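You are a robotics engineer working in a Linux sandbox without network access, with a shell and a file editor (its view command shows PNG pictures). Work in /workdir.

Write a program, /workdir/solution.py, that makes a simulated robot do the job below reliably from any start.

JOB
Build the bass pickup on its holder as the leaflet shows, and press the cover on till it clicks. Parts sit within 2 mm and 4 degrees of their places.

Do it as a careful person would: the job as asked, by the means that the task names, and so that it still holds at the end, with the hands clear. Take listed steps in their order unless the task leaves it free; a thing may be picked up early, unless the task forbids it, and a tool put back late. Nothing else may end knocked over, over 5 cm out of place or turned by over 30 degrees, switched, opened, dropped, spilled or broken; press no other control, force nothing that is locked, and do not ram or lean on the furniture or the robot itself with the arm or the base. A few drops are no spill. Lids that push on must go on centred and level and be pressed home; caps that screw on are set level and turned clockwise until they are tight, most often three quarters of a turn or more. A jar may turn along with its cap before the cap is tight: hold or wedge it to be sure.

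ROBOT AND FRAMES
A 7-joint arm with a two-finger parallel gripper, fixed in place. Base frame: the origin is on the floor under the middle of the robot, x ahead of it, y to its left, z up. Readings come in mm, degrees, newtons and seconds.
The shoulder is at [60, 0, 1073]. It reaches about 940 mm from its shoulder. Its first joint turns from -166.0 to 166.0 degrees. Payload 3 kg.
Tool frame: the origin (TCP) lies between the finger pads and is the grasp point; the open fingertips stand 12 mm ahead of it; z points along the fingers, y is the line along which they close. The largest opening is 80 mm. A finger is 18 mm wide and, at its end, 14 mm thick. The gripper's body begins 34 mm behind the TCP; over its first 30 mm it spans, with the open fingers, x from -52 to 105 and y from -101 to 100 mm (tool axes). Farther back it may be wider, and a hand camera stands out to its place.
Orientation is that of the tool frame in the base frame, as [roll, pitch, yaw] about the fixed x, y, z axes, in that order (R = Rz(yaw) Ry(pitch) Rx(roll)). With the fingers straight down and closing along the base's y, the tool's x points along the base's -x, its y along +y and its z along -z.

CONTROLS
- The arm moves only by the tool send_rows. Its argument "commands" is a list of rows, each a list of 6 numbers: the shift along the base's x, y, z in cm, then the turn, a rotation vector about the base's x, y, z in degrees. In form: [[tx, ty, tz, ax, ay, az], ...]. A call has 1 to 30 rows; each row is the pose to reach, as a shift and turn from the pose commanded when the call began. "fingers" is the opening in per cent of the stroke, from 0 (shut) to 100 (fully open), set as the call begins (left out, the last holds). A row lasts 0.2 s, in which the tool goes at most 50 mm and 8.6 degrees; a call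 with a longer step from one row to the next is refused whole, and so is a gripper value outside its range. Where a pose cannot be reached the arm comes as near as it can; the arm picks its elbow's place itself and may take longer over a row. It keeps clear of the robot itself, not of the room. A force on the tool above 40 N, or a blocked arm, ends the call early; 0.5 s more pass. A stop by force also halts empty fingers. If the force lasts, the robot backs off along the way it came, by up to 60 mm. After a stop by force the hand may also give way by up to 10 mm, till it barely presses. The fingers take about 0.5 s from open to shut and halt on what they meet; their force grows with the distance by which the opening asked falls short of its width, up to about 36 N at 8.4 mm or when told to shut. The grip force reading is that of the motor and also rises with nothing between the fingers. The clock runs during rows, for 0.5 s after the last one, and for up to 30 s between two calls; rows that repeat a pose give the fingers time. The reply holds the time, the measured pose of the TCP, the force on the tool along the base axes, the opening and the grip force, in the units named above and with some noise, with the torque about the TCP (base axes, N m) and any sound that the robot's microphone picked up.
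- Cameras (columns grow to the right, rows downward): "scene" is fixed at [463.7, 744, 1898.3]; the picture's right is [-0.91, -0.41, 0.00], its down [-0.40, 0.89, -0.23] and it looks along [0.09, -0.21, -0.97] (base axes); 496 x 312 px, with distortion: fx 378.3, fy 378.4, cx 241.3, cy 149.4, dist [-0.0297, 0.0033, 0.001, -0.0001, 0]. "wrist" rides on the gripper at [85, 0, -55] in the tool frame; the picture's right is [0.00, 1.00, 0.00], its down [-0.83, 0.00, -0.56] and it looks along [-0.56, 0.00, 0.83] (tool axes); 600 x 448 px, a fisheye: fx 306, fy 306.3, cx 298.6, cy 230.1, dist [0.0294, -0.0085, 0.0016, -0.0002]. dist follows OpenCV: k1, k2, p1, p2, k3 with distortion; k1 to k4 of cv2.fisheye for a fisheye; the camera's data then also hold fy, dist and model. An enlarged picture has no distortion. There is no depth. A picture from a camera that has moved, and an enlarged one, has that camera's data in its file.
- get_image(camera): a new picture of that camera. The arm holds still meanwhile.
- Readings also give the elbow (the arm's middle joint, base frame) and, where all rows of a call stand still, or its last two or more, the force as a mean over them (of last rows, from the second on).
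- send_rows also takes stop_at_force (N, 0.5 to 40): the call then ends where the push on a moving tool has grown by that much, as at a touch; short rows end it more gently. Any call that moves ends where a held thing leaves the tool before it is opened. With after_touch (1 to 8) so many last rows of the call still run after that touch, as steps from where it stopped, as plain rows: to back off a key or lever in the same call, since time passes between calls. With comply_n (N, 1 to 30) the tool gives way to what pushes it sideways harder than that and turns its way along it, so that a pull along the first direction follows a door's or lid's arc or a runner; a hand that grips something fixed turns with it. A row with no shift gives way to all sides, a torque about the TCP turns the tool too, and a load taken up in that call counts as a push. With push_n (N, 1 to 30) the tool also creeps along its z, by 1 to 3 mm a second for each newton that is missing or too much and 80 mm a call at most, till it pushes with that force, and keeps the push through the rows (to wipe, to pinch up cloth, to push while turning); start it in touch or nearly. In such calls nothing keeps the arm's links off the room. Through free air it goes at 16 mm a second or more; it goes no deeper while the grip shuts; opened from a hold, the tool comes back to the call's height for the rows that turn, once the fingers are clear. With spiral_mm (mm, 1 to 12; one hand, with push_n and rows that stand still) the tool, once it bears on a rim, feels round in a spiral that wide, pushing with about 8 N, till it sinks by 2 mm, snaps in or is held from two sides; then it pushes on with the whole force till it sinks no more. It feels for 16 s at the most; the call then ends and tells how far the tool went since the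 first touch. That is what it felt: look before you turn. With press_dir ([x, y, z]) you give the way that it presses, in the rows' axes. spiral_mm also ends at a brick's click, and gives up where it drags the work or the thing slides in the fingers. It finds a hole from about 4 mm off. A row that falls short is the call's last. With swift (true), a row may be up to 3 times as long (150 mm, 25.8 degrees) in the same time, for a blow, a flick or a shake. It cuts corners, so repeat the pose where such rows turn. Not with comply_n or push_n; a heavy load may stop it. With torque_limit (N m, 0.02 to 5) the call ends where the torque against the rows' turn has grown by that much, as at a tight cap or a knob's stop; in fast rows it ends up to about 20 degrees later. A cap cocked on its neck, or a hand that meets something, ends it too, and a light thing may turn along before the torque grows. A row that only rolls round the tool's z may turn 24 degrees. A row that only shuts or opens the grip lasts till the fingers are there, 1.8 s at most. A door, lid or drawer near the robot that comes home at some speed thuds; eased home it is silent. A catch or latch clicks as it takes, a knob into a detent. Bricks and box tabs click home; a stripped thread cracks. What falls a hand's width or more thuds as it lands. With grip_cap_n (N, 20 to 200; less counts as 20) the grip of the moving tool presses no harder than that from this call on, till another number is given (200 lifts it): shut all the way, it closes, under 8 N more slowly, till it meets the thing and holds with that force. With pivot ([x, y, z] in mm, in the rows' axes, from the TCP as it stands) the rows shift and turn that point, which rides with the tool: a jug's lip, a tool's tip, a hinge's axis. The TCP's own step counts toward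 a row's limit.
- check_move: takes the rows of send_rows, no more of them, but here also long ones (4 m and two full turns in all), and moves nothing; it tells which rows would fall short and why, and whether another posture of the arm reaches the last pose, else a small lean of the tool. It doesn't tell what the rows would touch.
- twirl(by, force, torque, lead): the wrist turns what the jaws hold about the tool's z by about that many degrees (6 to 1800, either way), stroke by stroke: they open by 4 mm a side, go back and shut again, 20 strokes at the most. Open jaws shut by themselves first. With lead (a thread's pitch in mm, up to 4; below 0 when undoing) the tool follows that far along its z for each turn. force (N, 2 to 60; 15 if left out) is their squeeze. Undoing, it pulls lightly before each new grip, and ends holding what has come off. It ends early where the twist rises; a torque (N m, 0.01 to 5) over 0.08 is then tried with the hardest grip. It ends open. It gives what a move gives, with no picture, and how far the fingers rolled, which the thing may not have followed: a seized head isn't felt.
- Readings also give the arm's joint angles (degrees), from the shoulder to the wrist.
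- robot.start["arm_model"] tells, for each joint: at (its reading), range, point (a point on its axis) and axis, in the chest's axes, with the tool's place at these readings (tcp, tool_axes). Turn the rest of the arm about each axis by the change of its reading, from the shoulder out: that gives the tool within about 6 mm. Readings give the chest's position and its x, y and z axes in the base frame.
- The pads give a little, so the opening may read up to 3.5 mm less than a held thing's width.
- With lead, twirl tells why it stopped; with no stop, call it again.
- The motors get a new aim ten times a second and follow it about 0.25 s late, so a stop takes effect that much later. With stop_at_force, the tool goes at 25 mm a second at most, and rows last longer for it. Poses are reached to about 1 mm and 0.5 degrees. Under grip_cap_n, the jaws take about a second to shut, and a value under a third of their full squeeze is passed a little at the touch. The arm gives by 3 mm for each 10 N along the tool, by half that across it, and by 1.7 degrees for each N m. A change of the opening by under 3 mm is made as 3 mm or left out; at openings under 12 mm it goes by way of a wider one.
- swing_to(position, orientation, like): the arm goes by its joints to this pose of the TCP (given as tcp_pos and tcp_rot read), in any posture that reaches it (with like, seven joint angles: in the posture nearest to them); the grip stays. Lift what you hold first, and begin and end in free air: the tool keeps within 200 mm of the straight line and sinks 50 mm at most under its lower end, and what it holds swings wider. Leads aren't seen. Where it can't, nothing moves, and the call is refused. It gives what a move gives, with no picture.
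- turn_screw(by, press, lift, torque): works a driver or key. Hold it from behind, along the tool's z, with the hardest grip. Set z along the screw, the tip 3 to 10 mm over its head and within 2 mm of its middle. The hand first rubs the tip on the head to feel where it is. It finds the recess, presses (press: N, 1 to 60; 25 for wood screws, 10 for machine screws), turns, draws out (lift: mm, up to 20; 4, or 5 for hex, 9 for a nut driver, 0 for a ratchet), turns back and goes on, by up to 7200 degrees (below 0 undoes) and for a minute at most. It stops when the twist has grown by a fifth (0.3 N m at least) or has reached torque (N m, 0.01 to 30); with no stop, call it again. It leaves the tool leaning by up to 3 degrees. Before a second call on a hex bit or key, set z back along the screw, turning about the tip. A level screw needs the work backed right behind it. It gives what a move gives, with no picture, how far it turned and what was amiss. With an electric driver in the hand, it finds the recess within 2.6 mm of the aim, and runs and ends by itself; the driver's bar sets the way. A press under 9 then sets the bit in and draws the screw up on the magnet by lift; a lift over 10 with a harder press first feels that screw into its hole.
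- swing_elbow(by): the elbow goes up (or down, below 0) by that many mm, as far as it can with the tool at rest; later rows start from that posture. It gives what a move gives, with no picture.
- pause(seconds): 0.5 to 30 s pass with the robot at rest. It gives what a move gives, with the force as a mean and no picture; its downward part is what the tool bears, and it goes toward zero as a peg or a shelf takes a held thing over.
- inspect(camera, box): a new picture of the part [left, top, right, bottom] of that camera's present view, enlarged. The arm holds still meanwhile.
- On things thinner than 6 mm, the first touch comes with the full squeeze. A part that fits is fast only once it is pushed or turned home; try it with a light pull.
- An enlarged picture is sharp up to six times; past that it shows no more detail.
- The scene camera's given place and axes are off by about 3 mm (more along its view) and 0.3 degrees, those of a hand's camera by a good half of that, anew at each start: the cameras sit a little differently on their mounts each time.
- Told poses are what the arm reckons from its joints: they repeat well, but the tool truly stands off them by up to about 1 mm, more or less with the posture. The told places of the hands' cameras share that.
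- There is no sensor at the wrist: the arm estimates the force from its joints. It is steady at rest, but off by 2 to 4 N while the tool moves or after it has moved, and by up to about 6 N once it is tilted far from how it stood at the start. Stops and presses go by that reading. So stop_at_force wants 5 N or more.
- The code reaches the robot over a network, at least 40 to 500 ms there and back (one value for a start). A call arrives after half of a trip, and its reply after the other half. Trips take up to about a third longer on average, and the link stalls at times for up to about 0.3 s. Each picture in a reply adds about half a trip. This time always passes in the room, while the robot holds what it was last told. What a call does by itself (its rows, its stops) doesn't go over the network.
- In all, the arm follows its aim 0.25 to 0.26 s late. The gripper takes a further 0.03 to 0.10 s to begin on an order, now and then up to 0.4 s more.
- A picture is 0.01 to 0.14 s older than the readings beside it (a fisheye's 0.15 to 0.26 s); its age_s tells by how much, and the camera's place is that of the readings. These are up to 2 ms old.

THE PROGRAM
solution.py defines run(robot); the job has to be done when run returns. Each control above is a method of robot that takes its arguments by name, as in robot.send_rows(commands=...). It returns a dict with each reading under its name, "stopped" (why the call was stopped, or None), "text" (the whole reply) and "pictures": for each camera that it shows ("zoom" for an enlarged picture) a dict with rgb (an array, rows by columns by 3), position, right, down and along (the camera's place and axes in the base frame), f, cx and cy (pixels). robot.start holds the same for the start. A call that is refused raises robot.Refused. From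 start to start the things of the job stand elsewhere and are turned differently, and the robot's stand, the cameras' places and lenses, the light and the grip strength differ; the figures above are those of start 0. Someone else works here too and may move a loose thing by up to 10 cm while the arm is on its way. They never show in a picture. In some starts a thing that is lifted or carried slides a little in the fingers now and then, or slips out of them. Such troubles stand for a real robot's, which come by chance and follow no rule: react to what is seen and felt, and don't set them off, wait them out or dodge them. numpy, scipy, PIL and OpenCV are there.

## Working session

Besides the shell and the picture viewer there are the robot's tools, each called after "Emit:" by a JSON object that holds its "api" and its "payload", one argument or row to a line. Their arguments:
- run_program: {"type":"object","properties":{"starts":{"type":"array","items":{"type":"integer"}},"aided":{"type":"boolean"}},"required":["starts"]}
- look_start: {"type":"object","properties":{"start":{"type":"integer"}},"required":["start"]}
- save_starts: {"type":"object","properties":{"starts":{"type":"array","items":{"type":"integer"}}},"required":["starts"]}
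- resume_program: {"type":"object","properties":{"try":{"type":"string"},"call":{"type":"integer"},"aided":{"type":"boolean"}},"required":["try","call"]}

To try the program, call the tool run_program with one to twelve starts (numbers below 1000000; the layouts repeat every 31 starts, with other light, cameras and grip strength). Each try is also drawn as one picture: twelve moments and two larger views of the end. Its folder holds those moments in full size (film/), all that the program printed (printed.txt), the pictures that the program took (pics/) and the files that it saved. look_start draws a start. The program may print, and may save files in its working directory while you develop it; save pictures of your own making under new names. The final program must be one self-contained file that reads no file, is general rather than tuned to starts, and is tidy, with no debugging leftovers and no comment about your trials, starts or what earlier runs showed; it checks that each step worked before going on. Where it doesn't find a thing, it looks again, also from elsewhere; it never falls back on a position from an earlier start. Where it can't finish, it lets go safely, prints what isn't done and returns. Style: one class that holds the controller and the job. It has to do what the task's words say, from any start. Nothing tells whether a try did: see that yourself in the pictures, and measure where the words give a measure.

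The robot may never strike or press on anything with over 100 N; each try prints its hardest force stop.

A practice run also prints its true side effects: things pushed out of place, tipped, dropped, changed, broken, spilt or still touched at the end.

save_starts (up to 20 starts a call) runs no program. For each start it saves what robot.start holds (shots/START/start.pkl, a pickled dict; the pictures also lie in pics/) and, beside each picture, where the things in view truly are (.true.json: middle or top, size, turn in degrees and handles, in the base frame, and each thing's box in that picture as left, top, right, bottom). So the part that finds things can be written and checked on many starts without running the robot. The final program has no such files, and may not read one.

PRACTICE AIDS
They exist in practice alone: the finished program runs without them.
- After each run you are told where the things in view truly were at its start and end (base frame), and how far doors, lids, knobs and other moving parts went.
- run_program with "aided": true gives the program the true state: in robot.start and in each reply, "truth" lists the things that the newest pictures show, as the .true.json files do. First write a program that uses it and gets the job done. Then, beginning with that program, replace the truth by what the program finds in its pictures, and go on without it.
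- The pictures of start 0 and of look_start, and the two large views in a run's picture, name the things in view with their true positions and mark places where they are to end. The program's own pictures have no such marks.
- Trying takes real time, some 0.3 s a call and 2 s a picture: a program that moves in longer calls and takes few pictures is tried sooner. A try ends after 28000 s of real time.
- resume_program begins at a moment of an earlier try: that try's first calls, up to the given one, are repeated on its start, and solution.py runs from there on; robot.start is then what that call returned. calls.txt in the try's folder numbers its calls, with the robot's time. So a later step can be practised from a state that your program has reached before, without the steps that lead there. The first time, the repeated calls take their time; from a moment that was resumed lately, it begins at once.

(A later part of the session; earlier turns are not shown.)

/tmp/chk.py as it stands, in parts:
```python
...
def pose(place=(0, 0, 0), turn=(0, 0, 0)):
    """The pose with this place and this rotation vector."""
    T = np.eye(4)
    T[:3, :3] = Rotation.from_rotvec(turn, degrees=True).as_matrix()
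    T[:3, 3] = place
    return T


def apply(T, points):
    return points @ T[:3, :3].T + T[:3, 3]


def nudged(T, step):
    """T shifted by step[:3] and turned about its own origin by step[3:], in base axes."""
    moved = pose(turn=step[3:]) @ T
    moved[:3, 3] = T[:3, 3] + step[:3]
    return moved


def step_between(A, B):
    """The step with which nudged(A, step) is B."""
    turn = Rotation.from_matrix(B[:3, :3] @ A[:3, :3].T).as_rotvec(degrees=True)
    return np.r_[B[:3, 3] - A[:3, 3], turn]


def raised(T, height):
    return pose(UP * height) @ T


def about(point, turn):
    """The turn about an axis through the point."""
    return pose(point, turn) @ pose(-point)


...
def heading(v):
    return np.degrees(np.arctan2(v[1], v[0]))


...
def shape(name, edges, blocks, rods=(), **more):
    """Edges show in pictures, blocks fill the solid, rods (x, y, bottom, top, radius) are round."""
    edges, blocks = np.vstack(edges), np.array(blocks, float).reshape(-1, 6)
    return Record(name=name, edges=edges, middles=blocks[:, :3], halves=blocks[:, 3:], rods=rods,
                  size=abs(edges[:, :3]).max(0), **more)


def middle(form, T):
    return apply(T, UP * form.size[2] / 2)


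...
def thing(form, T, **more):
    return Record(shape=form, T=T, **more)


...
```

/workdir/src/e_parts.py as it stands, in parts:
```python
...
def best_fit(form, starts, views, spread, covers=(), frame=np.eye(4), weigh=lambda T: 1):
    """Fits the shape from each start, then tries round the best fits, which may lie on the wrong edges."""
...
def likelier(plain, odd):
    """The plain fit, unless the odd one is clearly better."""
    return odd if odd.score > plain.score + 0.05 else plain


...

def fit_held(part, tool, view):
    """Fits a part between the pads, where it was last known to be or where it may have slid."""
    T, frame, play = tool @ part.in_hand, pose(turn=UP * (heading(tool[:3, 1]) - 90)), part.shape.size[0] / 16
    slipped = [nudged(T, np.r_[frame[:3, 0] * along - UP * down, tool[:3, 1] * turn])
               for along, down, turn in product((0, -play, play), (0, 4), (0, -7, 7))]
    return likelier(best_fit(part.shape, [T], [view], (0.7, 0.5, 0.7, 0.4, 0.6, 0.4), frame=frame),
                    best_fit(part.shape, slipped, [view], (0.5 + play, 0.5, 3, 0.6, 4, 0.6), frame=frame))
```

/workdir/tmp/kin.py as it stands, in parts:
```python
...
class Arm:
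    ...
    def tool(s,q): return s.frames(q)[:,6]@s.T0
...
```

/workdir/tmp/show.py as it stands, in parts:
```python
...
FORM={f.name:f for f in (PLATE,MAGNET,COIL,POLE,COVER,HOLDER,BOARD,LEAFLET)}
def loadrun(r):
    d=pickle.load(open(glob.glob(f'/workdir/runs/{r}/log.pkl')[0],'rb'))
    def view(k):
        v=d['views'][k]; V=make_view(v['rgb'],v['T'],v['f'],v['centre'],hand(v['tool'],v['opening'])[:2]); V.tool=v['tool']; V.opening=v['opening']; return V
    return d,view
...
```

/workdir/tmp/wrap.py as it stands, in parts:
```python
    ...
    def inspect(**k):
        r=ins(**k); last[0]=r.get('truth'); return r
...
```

```bash
cd /workdir; awk '$1>=100 && $1<=290' runs/048_start253/log.txt | grep -v swing | cut -c1-175 | head -60; echo; awk '$1>=160 && $1<=230' runs/048_start242/log.txt | grep -v swing | cut -c1-175 | head -30
```

```text
100  fit#6 rest base v[12] 0.59 [365.0 562.3 921.4 h0.0 t0.1] d [ 0.1  0.3  0.6 -0.  -0.  -0. ] E [ 0.1  0.3 -0.5]
100 SITS baseplate True
100 -- advance 1
100 plan st3 magnet ('[203.7 565.3 932.1 h-41.8 t160.0]', 'w', 12.5, 'p', 20, 0.7, 22.5)
108  fit#7 rest magn v[13, 14] 0.69 [202.5 567.1 916.8 h138.3 t0.0] d [-2.2  0.6 -0.2 -0.  -0.   0.1] E [-0.4 -0.3 -0.2]
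108 plan st4 magnet ('[202.4 567.1 931.9 h-41.7 t160.0]', 'w', 12.5, 'p', 20, 0.5, 22.5)
124   feel left -0.4 F [-0.2 -0.2  0.8]
125  fit#8 rest magn v[14, 15] 0.76 [202.7 566.9 916.7 h-41.7 t0.0] d [ 0.3  0.  -0.1 -0.   0.   0. ] E [-0.1 -0.3 -0.3]
127   feel left -0.4 F [0.1 0.7 0.5]
131 TOOK magnet w 11.2
135  fit#9 held magn v[16] 0.70 [365.3 534.3 948.0 h0.3 t0.2] d [-0.3 -0.   0.1  0.1 -0.3  0.5] E [-0.8  0.3 -1. ]
135  fit#10 _fit base v[16] 0.64 [364.8 562.4 921.1 h0.1 t0.1] d [-0.3  0.1 -0.3 -0.   0.   0.1] E [-0.2  0.4 -0.8]
139  fit#11 held magn v[17] 0.75 [364.5 562.6 931.8 h0.3 t0.2] d [-0.   0.  -0.   0.  -0.   0.1] E [-0.5 -0.4 -0.2]
139  fit#12 _fit base v[16, 17] 0.57 [364.8 562.4 921.4 h0.1 t0.2] d [ 0.  -0.1  0.2 -0.1  0.1  0. ] E [-0.2  0.4 -0.5]
145   lined [-0.22, 0.13, 0.14, -0.02, 0.19, 0.08] calls 3
147   feel left 0.9 F [-0.5 -0.3  2. ]
151  fit#13 rest magn v[18] 0.47 [364.5 562.4 923.8 h-2.8 t25.6] d [-0.3  0.1  0.4 -0.8 25.4 -2.7] E [ 0.8  2.5 -3.5]
151 !! not seated magnet
151 -- advance 1
151 plan st5 magnet ('[370.9 562.5 937.4 h-2.4 t174.3]', 'w', 12.5, 'p', -6, 1.3, 22.5)
158  fit#14 rest magn v[19, 20] 0.54 [365.3 562.8 930.1 h-1.3 t90.0] d [  0.7   0.4   6.3  89.7 -19.7 -19.2] E [ 0.2 -0.2  0.1]
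158 plan st6 magnet ('[363.6 559.8 941.1 h-1.3 t160.0]', 'w', 6, 'p', 20, 0.7, 16)
178   feel left -0.0 F [ 0.1 -0.5  1.7]
179  fit#15 rest magn v[20, 21] 0.54 [365.5 562.9 930.6 h-1.3 t90.0] d [ 0.2  0.1  0.5  0.  -0.   0.1] E [ 0.4 -0.1  0.6]
182   feel left -0.0 F [-0.5 -1.   1.3]
185 TOOK magnet w 5.4
185 !! put_down magnet
189  fit#16 held magn v[22] 0.75 [325.3 463.8 948.6 h-39.9 t89.9] d [ 0.5  0.   2.  -0.  -4.5  0. ] E [ 0.6 -0.2  2.6]
191   stop [321.6 463.2 919.9] F [-1.5  0.8 -0.2] w 5.4 row 6: the force on the tool changed by as much as was asked
193   feel left 5.7 F [-1.5  0.8 -0.2]
196 -- advance 1
196 plan st7 magnet ('[326.9 466.7 916.7 h-130.0 t152.0]', 'w', 64, 'p', 28, 1.2, 74)
206  fit#17 rest magn v[23, 24] 0.64 [320.5 460.8 905.3 h139.8 t90.0] d [  5.4  -1.1  -0.9  -0.   -0.  179.7] E [-0.4  0.3 -0.7]
206 plan st8 magnet ('[326.4 467.8 915.8 h-130.2 t152.0]', 'w', 64, 'p', 28, 0.9, 74)
227   feel left 0.1 F [ 0.  -0.5 -0.8]
228  fit#18 rest magn v[24, 25] 0.64 [320.6 460.7 905.8 h139.7 t90.5] d [ 0.   0.1  0.4  0.4 -0.5 -0. ] E [-0.4  0.4 -0.3]
231   feel left 0.5 F [-0.1 -1.2 -1.2]
235 TOOK magnet w 62.8
235 !! put_down magnet
242  fit#19 held magn v[26] 0.64 [518.2 462.3 942.3 h70.3 t27.8] d [-0.2 -0.2 -0.3  0.3  0.   0.1] E [-0.5 -0.1 -0. ]
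246   feel left 1.0 F [-2.1  0.6  4. ]
249 -- advance 1
249 plan st9 magnet ('[519.0 462.2 915.1 h-110.0 t160.0]', 'w', 12.5, 'p', 20, 1.1, 22.5)
258  fit#20 rest magn v[27, 28] 0.67 [520.2 461.9 900.5 h70.6 t0.8] d [-0.3  1.2  0.5 -0.  -0.8  0.6] E [-0.1  0.2  0.5]
258 plan st10 magnet ('[520.3 462.2 915.6 h-109.4 t159.2]', 'w', 12.5, 'p', 21, 0.6, 22.5)
279   feel left -0.1 F [ 0.6  0.5 -0.3]
280  fit#21 rest magn v[28, 29] 0.80 [520.2 462.1 899.9 h-109.4 t0.1] d [-0.2 -0.1 -0.6 -0.   0.8  0. ] E [-0.2  0.1 -0.1]
283   feel left 0.3 F [ 0.3  0.5 -0.3]
286 TOOK magnet w 11.1

172   feel left -0.4 F [ 0.6 -0.5  1.9]
174  fit#11 rest magn v[18, 19] 0.87 [450.5 512.5 900.1 h-40.4 t0.9] d [-0.2 -0.1 -0.5  0.8  0.4 -0. ] E [-0.7  0.1  0.1]
176   feel left 0.7 F [ 0.  -0.3  2.1]
179 TOOK magnet w 11.3
182  fit#12 held magn v[20] 0.80 [464.7 584.3 949.1 h0.0 t0.8] d [ 0.2 -0.   0.4  0.1 -0.3  0.4] E [-0.3  0.3  0.1]
182  fit#13 _fit base v[20] 0.70 [464.5 612.5 922.2 h-0.2 t0.0] d [-0.5 -0.1 -0.5 -0.   0.   0.3] E [-0.5  0.5  0.3]
186  fit#14 held magn v[21] 0.79 [464.5 612.8 932.5 h0.1 t0.4] d [-0.   0.  -0.   0.  -0.   0.1] E [-0.5  0.8  0.5]
186  fit#15 _fit base v[20, 21] 0.54 [464.4 612.7 921.7 h-0.2 t0.1] d [-0.1  0.1 -0.4  0.1  0.1 -0. ] E [-0.6  0.6 -0.2]
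188   lined [0.15, -0.09, 0.06, -0.02, 0.05, -0.01] calls 1
190   feel left 1.5 F [0.3 1.6 2.5]
194  fit#16 rest magn v[22] 0.37 [467.3 613.5 922.0 h0.3 t18.1] d [  2.9   0.9  -1.7 -18.1  -1.1   0.4] E [ 2.2  2.4 -5.1]
194 !! not seated magnet
194 -- advance 1
194 plan st7 magnet ('[467.0 614.5 936.9 h0.3 t159.3]', 'w', 12.5, 'p', 21, 4.1, 17.5)
203  fit#17 rest magn v[23, 24] 0.62 [464.8 616.0 930.2 h0.3 t90.1] d [ -2.5   2.5   8.2 108.1   0.7   0.7] E [-0.2  1.   0.2]
203 plan st8 magnet ('[463.2 613.0 941.2 h0.3 t160.0]', 'w', 6, 'p', 20, 0.5, 16)
221   feel left 0.4 F [0.3 0.1 0.7]
222  fit#18 rest magn v[24, 25] 0.53 [464.3 615.7 930.2 h0.3 t90.0] d [-0.5 -0.2  0.  -0.  -0.  -0. ] E [-0.7  0.8  0.2]
224   feel left -0.3 F [0.3 0.3 0.8]
227 TOOK magnet w 5.4
227 !! put_down magnet
```

```bash
cd /workdir; for p in $(ls runs | cut -c1-3 | sort -u); do n=$(ls runs/${p}_*/log.txt 2>/dev/null | wc -l); [ $n -gt 0 ] && echo "$p n=$n $(grep -l 'SITS magnet True' runs/${p}_*/log.txt | wc -l) bad: $(grep -l 'not seated magnet' runs/${p}_*/log.txt | xargs -r -n1 dirname | xargs -r -n1 basename | tr '\n' ' ')"; done | tail -32; grep -n "" runs/048_start253/calls.txt | awk '/ 14[4-9]\.| 15[0-2]\./' | cut -c1-220 | head -20; head -3 runs/048_start253/calls.txt | cut -c1-200
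```

```text
017 n=4 4 bad: 
018 n=2 0 bad: 
019 n=6 6 bad: 
020 n=9 9 bad: 020_start99 
024 n=6 4 bad: 
026 n=1 0 bad: 
027 n=1 0 bad: 
028 n=6 5 bad: 
029 n=9 9 bad: 
031 n=3 3 bad: 
036 n=11 11 bad: 
037 n=12 12 bad: 037_start221 
039 n=1 1 bad: 
042 n=3 0 bad: 
043 n=4 3 bad: 
044 n=4 0 bad: 
045 n=12 12 bad: 045_start242 
048 n=12 12 bad: 048_start242 048_start253 048_start261 
85:85 144.9 s send_rows
86:86 146.6 s send_rows
87:87 147.6 s send_rows
88:88 148.8 s send_rows
89:89 149.9 s send_rows
90:90 151.0 s pause
91:91 151.2 s inspect
1 1.0 s send_rows
2 2.7 s send_rows
3 4.7 s swing_to
```

```bash
cd /workdir/tmp; python show.py 048_start253 2 1.0 v16 v17 v18 v19
```

```text
(no output)
```

View /workdir/tmp/a.png

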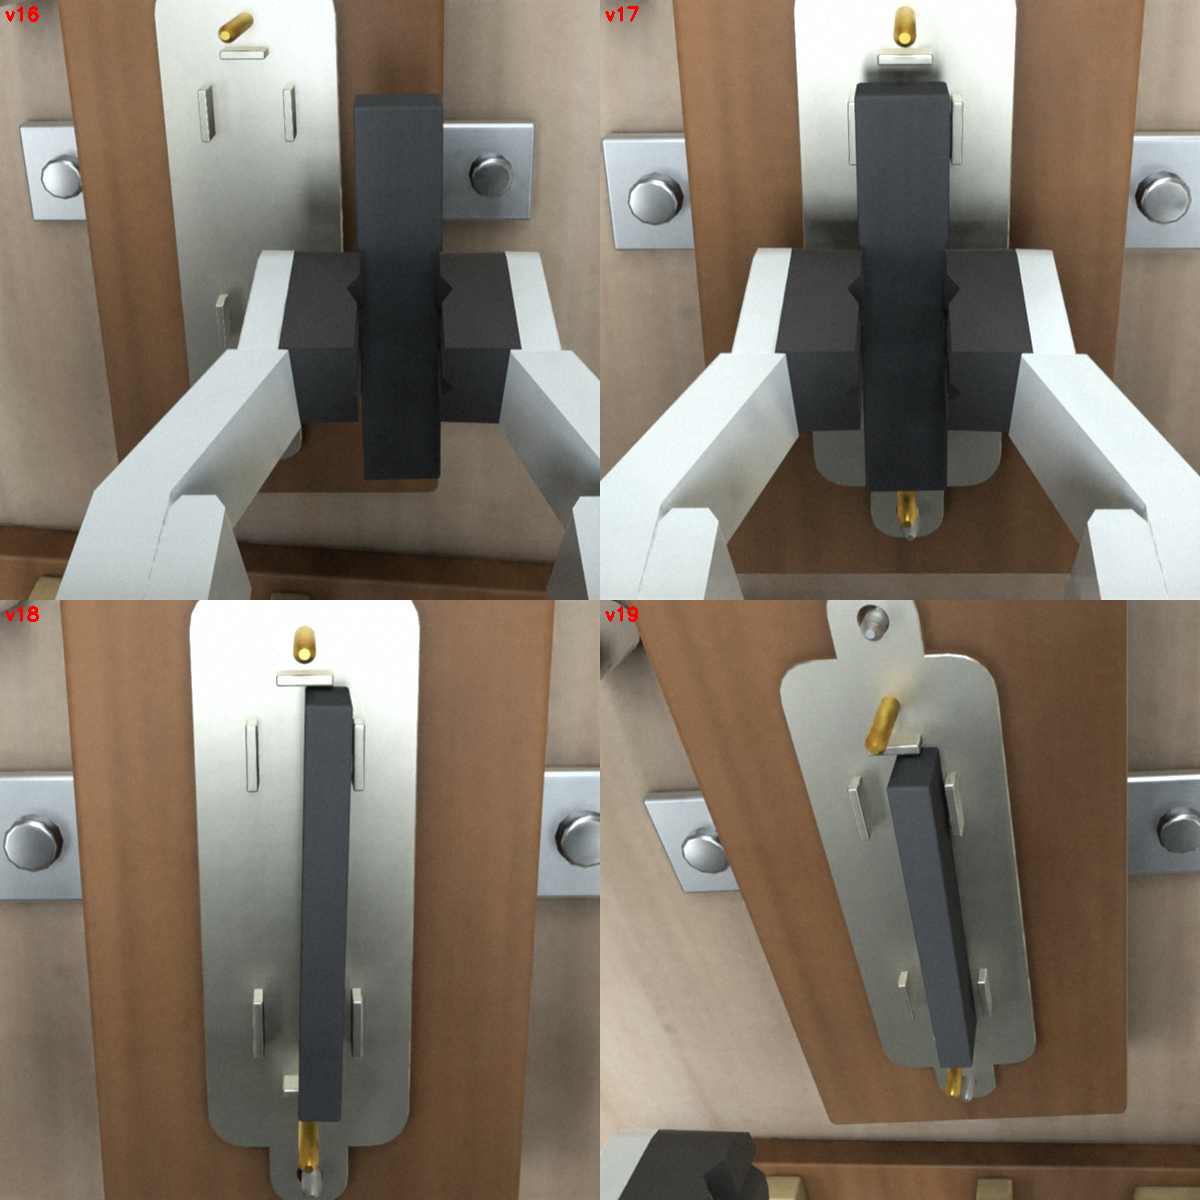

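```bash
cd /workdir; cat > solution.py <<'EOF'
import numpy as np
def run(robot):
    def look(tag):
        r=robot.inspect(camera="wrist",box=[200,120,400,320])
        m=[(np.round(t['centre'],1).tolist(),t.get('turn')) for t in r.get('truth') or [] if t['name']=='bar magnet']
        p=robot.pause(seconds=0.5)
        print(tag,m,p['tcp_pos'],p['force'],p['grip_width'],p['grip_force'])
    look('start')
    z=[[0]*6]*2
    r=robot.send_rows(commands=z,fingers=18.5/0.8); print(r['text'][-200:]); look('opened')
    r=robot.send_rows(commands=[[0,0,0.8*k,0,0,0] for k in (1,2,3)]); look('lifted')
EOF
```

```text
(no output)
```

Emit:
{"api": "resume_program", "payload": {
  "try": "048_start253",
  "call": 86,
  "aided": true
}}

```text
start 253: the program ran to its end; ended at 153 s after 8 calls; force stops 0; side effects: none; picture: runs/049_start253/film.png
truly, at the start (base frame, mm): pickup baseplate middle [298.0, 472.0, 908.0], turned -46.0 degrees; bar magnet middle [203.0, 567.0, 920.0], turned 138.0 degrees; wound coil middle [617.0, 458.0, 907.0], turned 143.0 degrees; pole piece middle [442.0, 513.0, 909.0], turned 172.0 degrees; pole piece middle [411.0, 429.0, 909.0], turned 146.0 degrees; pole piece middle [485.0, 569.0, 909.0], turned -21.0 degrees; pole piece middle [410.0, 613.0, 909.0], turned 126.0 degrees; pickup cover middle [592.0, 556.0, 912.0], turned -34.0 degrees; pickup parts board middle [210.0, 562.0, 908.0], turned 175.0 degrees; leaflet middle [351.0, 301.0, 1033.0], turned 180.0 degrees
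truly, at the end (base frame, mm): pickup baseplate middle [365.0, 562.0, 930.0], turned 0.0 degrees; bar magnet middle [365.0, 563.0, 930.0], turned 178.0 degrees; wound coil middle [617.0, 458.0, 907.0], turned 143.0 degrees; pole piece middle [442.0, 513.0, 909.0], turned 172.0 degrees; pole piece middle [411.0, 429.0, 909.0], turned 146.0 degrees; pole piece middle [485.0, 569.0, 909.0], turned -21.0 degrees; pole piece middle [410.0, 613.0, 909.0], turned 126.0 degrees; pickup cover middle [592.0, 556.0, 912.0], turned -34.0 degrees; pickup parts board middle [210.0, 562.0, 908.0], turned 175.0 degrees; leaflet middle [351.0, 301.0, 1033.0], turned 180.0 degrees; blue bar clamp handle middle [359.0, 709.0, 747.0], turned to -0.0 degrees (shut 0.0, open 360.0); blue bar clamp pad middle [454.0, 709.0, 747.0], slid to -0.0 (shut 0.0, open 25.0); blue bar clamp jaw middle [415.0, 709.0, 734.0], slid to 0.0 (shut 0.0, open 420.0); blue bar clamp middle [540.0, 709.0, 734.0], turned 180.0 degrees; grey bar clamp handle middle [339.0, 719.0, 608.0], turned to 0.0 degrees (shut 0.0, open 360.0); fret spacing card middle [749.0, 551.0, 902.0], turned 118.0 degrees
truly, parts that move: blue bar clamp handle turns from 0 (shut) to 360 (open) degrees: -0 at the start, -0 to -0 on the way, -0 at the end; blue bar clamp jaw slides from 0 (shut) to 420 (open) mm: 0 at the start, 0 to 0 on the way, 0 at the end; blue bar clamp pad slides from 0 (shut) to 25 (open) mm: -0 at the start, -0 to -0 on the way, -0 at the end; grey bar clamp handle turns from 0 (shut) to 360 (open) degrees: 0 at the start, 0 to 0 on the way, 0 at the end; grey bar clamp pad slides from 0 (shut) to 25 (open) mm: 0 at the start, 0 to 0 on the way, 0 at the end; grey bar clamp jaw slides from 0 (shut) to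 420 (open) mm: 0 at the start, 0 to 0 on the way, 0 at the end
start [([365.0, 562.0, 927.0], None)] [364.2, 562.5, 938.3] [-0.3, -0.3, 2.7] 11.4 37.3
.5]
elbow: [148.0, 172.0, 1336.1]
joints allow a turn about the tool's z of: [260.0, -120.0]
chest position: [-0.1, -0.2, 1073.1]
chest axes: [[1.0, 0.0, 0.0], [0.0, 1.0, 0.0001], [0.0, -0.0001, 1.0]]
opened [([365.0, 563.0, 930.0], None)] [364.1, 562.6, 938.3] [-0.6, -0.7, 4.5] 18.3 0.0
lifted [([365.0, 563.0, 930.0], None)] [364.7, 562.4, 961.1] [-0.7, 0.2, 0.7] 18.4 0.0
```

```bash
cd /workdir; cat > solution.py <<'EOF'
import numpy as np
def run(robot):
    def look(tag):
        r=robot.inspect(camera="wrist",box=[200,120,400,320])
        m=[(np.round(t['centre'],1).tolist()) for t in r.get('truth') or [] if t['name']=='bar magnet']
        p=robot.pause(seconds=0.5)
        print(tag,m,p['tcp_pos'],p['force'],p['grip_width'],p['grip_force'])
    z=[[0]*6]*2
    r=robot.send_rows(commands=z,fingers=0,grip_cap_n=20); look('capped')
    r=robot.send_rows(commands=z,fingers=14.5/0.8); look('14.5')
    r=robot.send_rows(commands=z,fingers=18.5/0.8); look('18.5')
EOF
```

```text
(no output)
```

Emit:
{"api": "resume_program", "payload": {
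  "try": "048_start253",
  "call": 86,
  "aided": true
}}

```text
start 253: the program ran to its end; ended at 154 s after 9 calls; force stops 0; side effects: pu plate is still touched; picture: runs/050_start253/film.png
truly, at the start (base frame, mm): pickup baseplate middle [298.0, 472.0, 908.0], turned -46.0 degrees; bar magnet middle [203.0, 567.0, 920.0], turned 138.0 degrees; wound coil middle [617.0, 458.0, 907.0], turned 143.0 degrees; pole piece middle [442.0, 513.0, 909.0], turned 172.0 degrees; pole piece middle [411.0, 429.0, 909.0], turned 146.0 degrees; pole piece middle [485.0, 569.0, 909.0], turned -21.0 degrees; pole piece middle [410.0, 613.0, 909.0], turned 126.0 degrees; pickup cover middle [592.0, 556.0, 912.0], turned -34.0 degrees; pickup parts board middle [210.0, 562.0, 908.0], turned 175.0 degrees; leaflet middle [351.0, 301.0, 1033.0], turned 180.0 degrees
truly, at the end (base frame, mm): pickup baseplate middle [365.0, 562.0, 930.0], turned 0.0 degrees; bar magnet middle [365.0, 563.0, 929.0], turned -180.0 degrees; wound coil middle [617.0, 458.0, 907.0], turned 143.0 degrees; pole piece middle [442.0, 513.0, 909.0], turned 172.0 degrees; pole piece middle [411.0, 429.0, 909.0], turned 146.0 degrees; pole piece middle [485.0, 569.0, 909.0], turned -21.0 degrees; pole piece middle [410.0, 613.0, 909.0], turned 126.0 degrees; pickup cover middle [592.0, 556.0, 912.0], turned -34.0 degrees; pickup parts board middle [210.0, 562.0, 908.0], turned 175.0 degrees; blue bar clamp handle middle [359.0, 709.0, 747.0], turned to -0.0 degrees (shut 0.0, open 360.0); leaflet middle [351.0, 301.0, 1033.0], turned 180.0 degrees; blue bar clamp pad middle [454.0, 709.0, 747.0], slid to -0.0 (shut 0.0, open 25.0); blue bar clamp jaw middle [415.0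, 709.0, 734.0], slid to 0.0 (shut 0.0, open 420.0); grey bar clamp handle middle [339.0, 719.0, 608.0], turned to 0.0 degrees (shut 0.0, open 360.0); blue bar clamp middle [540.0, 709.0, 734.0], turned 180.0 degrees; grey bar clamp pad middle [435.0, 719.0, 608.0], slid to 0.0 (shut 0.0, open 25.0)
truly, parts that move: blue bar clamp handle turns from 0 (shut) to 360 (open) degrees: -0 at the start, -0 to -0 on the way, -0 at the end; blue bar clamp pad slides from 0 (shut) to 25 (open) mm: -0 at the start, -0 to -0 on the way, -0 at the end; blue bar clamp jaw slides from 0 (shut) to 420 (open) mm: 0 at the start, 0 to 0 on the way, 0 at the end; grey bar clamp handle turns from 0 (shut) to 360 (open) degrees: 0 at the start, 0 to 0 on the way, 0 at the end; grey bar clamp pad slides from 0 (shut) to 25 (open) mm: 0 at the start, 0 to 0 on the way, 0 at the end
capped [[365.0, 562.0, 927.0]] [364.3, 562.6, 938.3] [-0.5, -0.7, 3.6] 11.5 19.6
14.5 [[365.0, 563.0, 929.0]] [364.1, 562.7, 938.3] [-0.4, -0.3, 3.8] 14.5 0.3
18.5 [[365.0, 563.0, 929.0]] [364.3, 562.3, 938.3] [-0.9, 0.6, 4.6] 18.8 0.4
```

```bash
cd /workdir; cat > solution.py <<'EOF'
import numpy as np
def run(robot):
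    def look(tag):
        r=robot.inspect(camera="wrist",box=[200,120,400,320])
        m=[(np.round(t['centre'],1).tolist()) for t in r.get('truth') or [] if t['name']=='bar magnet']
        p=robot.pause(seconds=0.5)
        print(tag,m,p['tcp_pos'],p['force'],p['grip_width'],p['grip_force'])
    z=[[0]*6]*2
    r=robot.send_rows(commands=[[0,0,0.25,0,0,0]]*3); look('lifted')
    r=robot.send_rows(commands=z,fingers=18.5/0.8); look('18.5')
EOF
```

```text
(no output)
```

Emit:
{"api": "resume_program", "payload": {
  "try": "048_start253",
  "call": 86,
  "aided": true
}}

```text
start 253: the program ran to its end; ended at 152 s after 6 calls; force stops 0; side effects: none; picture: runs/051_start253/film.png
truly, at the start (base frame, mm): pickup baseplate middle [298.0, 472.0, 908.0], turned -46.0 degrees; bar magnet middle [203.0, 567.0, 920.0], turned 138.0 degrees; wound coil middle [617.0, 458.0, 907.0], turned 143.0 degrees; pole piece middle [442.0, 513.0, 909.0], turned 172.0 degrees; pole piece middle [411.0, 429.0, 909.0], turned 146.0 degrees; pole piece middle [485.0, 569.0, 909.0], turned -21.0 degrees; pole piece middle [410.0, 613.0, 909.0], turned 126.0 degrees; pickup cover middle [592.0, 556.0, 912.0], turned -34.0 degrees; pickup parts board middle [210.0, 562.0, 908.0], turned 175.0 degrees; leaflet middle [351.0, 301.0, 1033.0], turned 180.0 degrees
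truly, at the end (base frame, mm): pickup baseplate middle [365.0, 562.0, 930.0], turned 0.0 degrees; bar magnet middle [365.0, 562.0, 927.0], turned -180.0 degrees; wound coil middle [617.0, 458.0, 907.0], turned 143.0 degrees; pole piece middle [442.0, 513.0, 909.0], turned 172.0 degrees; pole piece middle [411.0, 429.0, 909.0], turned 146.0 degrees; pole piece middle [485.0, 569.0, 909.0], turned -21.0 degrees; pole piece middle [410.0, 613.0, 909.0], turned 126.0 degrees; pickup cover middle [592.0, 556.0, 912.0], turned -34.0 degrees; pickup parts board middle [210.0, 562.0, 908.0], turned 175.0 degrees; blue bar clamp handle middle [359.0, 709.0, 747.0], turned to -0.0 degrees (shut 0.0, open 360.0); leaflet middle [351.0, 301.0, 1033.0], turned 180.0 degrees; blue bar clamp pad middle [454.0, 709.0, 747.0], slid to -0.0 (shut 0.0, open 25.0); blue bar clamp jaw middle [415.0, 709.0, 734.0], slid to 0.0 (shut 0.0, open 420.0); grey bar clamp handle middle [339.0, 719.0, 608.0], turned to 0.0 degrees (shut 0.0, open 360.0); blue bar clamp middle [540.0, 709.0, 734.0], turned 180.0 degrees; grey bar clamp pad middle [435.0, 719.0, 608.0], slid to 0.0 (shut 0.0, open 25.0)
truly, parts that move: blue bar clamp handle turns from 0 (shut) to 360 (open) degrees: -0 at the start, -0 to -0 on the way, -0 at the end; blue bar clamp pad slides from 0 (shut) to 25 (open) mm: -0 at the start, -0 to -0 on the way, -0 at the end; blue bar clamp jaw slides from 0 (shut) to 420 (open) mm: 0 at the start, 0 to 0 on the way, 0 at the end; grey bar clamp handle turns from 0 (shut) to 360 (open) degrees: 0 at the start, 0 to 0 on the way, 0 at the end; grey bar clamp pad slides from 0 (shut) to 25 (open) mm: 0 at the start, 0 to 0 on the way, 0 at the end
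lifted [[365.0, 562.0, 929.0]] [364.4, 562.7, 940.1] [-0.2, 0.5, 0.2] 11.4 37.0
18.5 [[365.0, 562.0, 927.0]] [364.4, 562.8, 940.1] [-0.3, 0.5, 0.4] 18.4 0.2
```

```bash
cd /workdir; awk '$2>=187 && $2<=195' runs/048_start242/calls.txt
```

```text
108 188.0 s send_rows
109 189.8 s send_rows
110 190.8 s send_rows
111 192.0 s send_rows
112 193.0 s send_rows
113 194.1 s pause
114 194.2 s inspect
```

Emit:
{"api": "resume_program", "payload": {
  "try": "048_start242",
  "call": 109,
  "aided": true
}}

```text
start 242: the program ran to its end; ended at 195 s after 6 calls; force stops 0; side effects: none; picture: runs/052_start242/film.png
truly, at the start (base frame, mm): pickup baseplate middle [333.0, 647.0, 925.0], turned -90.0 degrees; bar magnet middle [270.0, 600.0, 912.0], turned 154.0 degrees; wound coil middle [693.0, 619.0, 907.0], turned -19.0 degrees; pole piece middle [285.0, 690.0, 918.0], turned 91.0 degrees; pole piece middle [393.0, 550.0, 909.0], turned 2.0 degrees; pole piece middle [415.0, 701.0, 909.0], turned -129.0 degrees; pole piece middle [569.0, 508.0, 909.0], turned 81.0 degrees; pickup cover middle [670.0, 527.0, 912.0], turned -146.0 degrees; leaflet middle [452.0, 353.0, 1033.0], turned 179.0 degrees
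truly, at the end (base frame, mm): pickup baseplate middle [465.0, 612.0, 930.0], turned 180.0 degrees; bar magnet middle [465.0, 612.0, 927.0], turned 180.0 degrees; wound coil middle [693.0, 619.0, 907.0], turned -19.0 degrees; pole piece middle [285.0, 689.0, 918.0], turned 91.0 degrees; pole piece middle [415.0, 701.0, 909.0], turned -129.0 degrees; pole piece middle [569.0, 508.0, 909.0], turned 81.0 degrees; pickup cover middle [670.0, 527.0, 912.0], turned -146.0 degrees; pickup parts board middle [315.0, 611.0, 908.0], turned -180.0 degrees; blue bar clamp handle middle [459.0, 759.0, 747.0], turned to -0.0 degrees (shut 0.0, open 360.0); leaflet middle [452.0, 353.0, 1033.0], turned 179.0 degrees; blue bar clamp pad middle [555.0, 759.0, 747.0], slid to -0.0 (shut 0.0, open 25.0); blue bar clamp jaw middle [515.0, 759.0, 734.0], slid to 0.0 (shut 0.0, open 420.0); grey bar clamp handle middle [439.0, 769.0, 608.0], turned to 0.0 degrees (shut 0.0, open 360.0); blue bar clamp middle [640.0, 759.0, 734.0], turned 180.0 degrees; grey bar clamp pad middle [535.0, 769.0, 608.0], slid to 0.0 (shut 0.0, open 25.0); grey bar clamp jaw middle [495.0, 769.0, 594.0], slid to 0.0 (shut 0.0, open 420.0)
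truly, parts that move: blue bar clamp handle turns from 0 (shut) to 360 (open) degrees: -0 at the start, -0 to -0 on the way, -0 at the end; blue bar clamp jaw slides from 0 (shut) to 420 (open) mm: 0 at the start, 0 to 0 on the way, 0 at the end; blue bar clamp pad slides from 0 (shut) to 25 (open) mm: -0 at the start, -0 to -0 on the way, -0 at the end; grey bar clamp handle turns from 0 (shut) to 360 (open) degrees: 0 at the start, 0 to 0 on the way, 0 at the end; grey bar clamp jaw slides from 0 (shut) to 420 (open) mm: 0 at the start, 0 to 0 on the way, 0 at the end; grey bar clamp pad slides from 0 (shut) to 25 (open) mm: 0 at the start, 0 to 0 on the way, 0 at the end; outer handscrew handle turns from 0 (shut) to 360 (open) degrees: -0 at the start, -0 to -0 on the way, -0 at the end
lifted [[465.0, 612.0, 928.0]] [464.8, 612.9, 940.4] [-0.1, 1.8, -0.4] 11.3 44.7
18.5 [[465.0, 612.0, 927.0]] [464.8, 612.9, 940.4] [0.0, 1.8, -0.1] 18.4 0.0
```

```bash
cd /workdir/tmp; cat > e2.py <<'EOF'
from ed import sub
s=open('/workdir/src/e_parts.py').read(); i=s.index('def fit_held(')
s=s[:i]+'''def fit_held(part, tool, view):
    """Fits a part between the pads, where it was last known to be or where it may have slid or swung."""
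    T, frame, play = tool @ part.in_hand, pose(turn=UP * (heading(tool[:3, 1]) - 90)), part.shape.size[0] / 16
    slipped = [nudged(T, np.r_[frame[:3, 0] * along - UP * down, tool[:3, 1] * turn])
               for along, down, turn in product((0, -play, play), (0, 4), (0, -7, 7))]
    swung = [about(apply(tool, UP * 5), tool[:3, 1] * turn) @ raised(T, -down)
             for down, turn in product((0, 4), range(-48, 49, 8))]
    result = best_fit(part.shape, [T], [view], (0.7, 0.5, 0.7, 0.4, 0.6, 0.4), frame=frame)
    for starts in (slipped, swung):
        result = likelier(result, best_fit(part.shape, starts, [view], (0.5 + play, 0.5, 3, 0.6, 4, 0.6), frame=frame))
    return result


'''
open('/workdir/src/e_parts.py','w').write(s)
EOF
tail -c 300 ../src/e_parts.py | cat -A | tail -4; python e2.py; cat > t30.py <<'EOF'
from show import *
from multiprocessing import Pool
cv2.setNumThreads(1)
NM={'baseplate':'pickup baseplate','magnet':'bar magnet','coil':'wound coil','pole piece':'pole piece','cover':'pickup cover'}
def one(run):
    d,view=loadrun(run); out=[]
    for i,f in enumerate(d['log']):
        if f['kind']=='fit_held':
            form=FORM[f['name']]; v=view(f['views'][-1])
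            C=[np.array(t_['centre']) for t_ in d['views'][f['views'][-1]]['truth'] or [] if t_['name']==NM[form.name] and 'centre' in t_]
            er=lambda T: round(float(min([norm(middle(form,T)-x) for x in C],default=99)),1)
            r=fit_held(thing(form,None,in_hand=f['in_hand']),f['tool'],v)
            out.append((run,i,form.name,round(f['score'],2),round(r.score,2),er(f['T']),er(r.T),round(norm(step_between(f['T'],r.T)[3:]),1),round(norm(step_between(f['start'],r.T)[3:]),1)))
    return out
if __name__=='__main__':
    import time; t=time.time()
    R=sum(Pool(2).map(one,[os.path.basename(r) for p in sys.argv[1:] for r in glob.glob(f'/workdir/runs/{p}_*')],1),[])
    print(len(R),time.time()-t)
    for r in R:
        if r[7]>1.5 or abs(r[5]-r[6])>0.8: print(*r)
EOF
timeout 560 python t30.py 048
```

```text
urn])$
               for along, down, turn in product((0, -play, play), (0, 4), (0, -7, 7))]$
    return likelier(best_fit(part.shape, [T], [view], (0.7, 0.5, 0.7, 0.4, 0.6, 0.4), frame=frame),$
                    best_fit(part.shape, slipped, [view], (0.5 + play, 0.5, 3, 0.6, 4, 0.6), frame=frame))$
229 97.15680932998657
048_start261 52 cover 0.17 0.49 11.7 0.9 23.5 17.4
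048_start261 54 cover 0.25 0.39 1.6 0.8 3.0 12.9
```

```bash
cd /workdir/tmp; (timeout 1500 python t30.py 036 037 045 044 > t30.out 2>&1 &); cat > t31.py <<'EOF'
from show import *
import collections
R=collections.defaultdict(list)
for r in sorted(sum([glob.glob(f'/workdir/runs/{p}_*') for p in ('029','031','036','037','045','048')],[])):
    if not os.path.exists(r+'/log.pkl'): continue
    run=os.path.basename(r); d,view=loadrun(run)
    for i,f in enumerate(d['log']):
        if f['kind']=='best_fit' and i and d['log'][i-1]['kind']=='fit_held':
            R[d['log'][i-1]['name'],len(f['views'])].append((round(f['score'],2),run,i))
for n,L in sorted(R.items()):
    L.sort(); print(n,len(L),'pcts',np.percentile([l[0] for l in L],[5,25,50]).round(2),[(l[0],l[1][:3]+l[1][9:]) for l in L[:5]])
EOF
python t31.py
```

```text
('baseplate', 1) 60 pcts [0.47 0.52 0.6 ] [(0.39, '037226'), (0.43, '029159'), (0.47, '045246'), (0.47, '045248'), (0.47, '045250')]
('baseplate', 2) 63 pcts [0.46 0.49 0.52] [(0.38, '037228'), (0.42, '045251'), (0.45, '037226'), (0.46, '045246'), (0.46, '045247')]
('coil', 1) 61 pcts [0.53 0.6  0.63] [(0.51, '045237'), (0.52, '048262'), (0.53, '029169'), (0.53, '045248'), (0.54, '048255')]
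('coil', 2) 70 pcts [0.49 0.53 0.57] [(0.46, '029173'), (0.47, '048262'), (0.48, '036194'), (0.49, '045237'), (0.5, '036194')]
('cover', 1) 58 pcts [0.42 0.48 0.53] [(0.35, '045248'), (0.39, '037217'), (0.41, '045245'), (0.42, '036186'), (0.42, '048261')]
('cover', 2) 63 pcts [0.25 0.29 0.33] [(0.21, '045248'), (0.23, '037217'), (0.24, '045243'), (0.25, '029170'), (0.25, '036186')]
('magnet', 1) 64 pcts [0.54 0.57 0.61] [(0.52, '037226'), (0.52, '048262'), (0.53, '048256'), (0.54, '036207'), (0.54, '037218')]
('magnet', 2) 72 pcts [0.45 0.52 0.56] [(0.38, '036213'), (0.44, '036210'), (0.44, '045242'), (0.45, '029172'), (0.45, '045241')]
('pole piece', 1) 236 pcts [0.51 0.56 0.61] [(0.45, '036210'), (0.45, '036210'), (0.46, '048258'), (0.47, '045244'), (0.47, '048258')]
('pole piece', 2) 236 pcts [0.45 0.5  0.54] [(0.38, '036210'), (0.41, '037218'), (0.42, '048261'), (0.43, '037222'), (0.43, '045251')]
```

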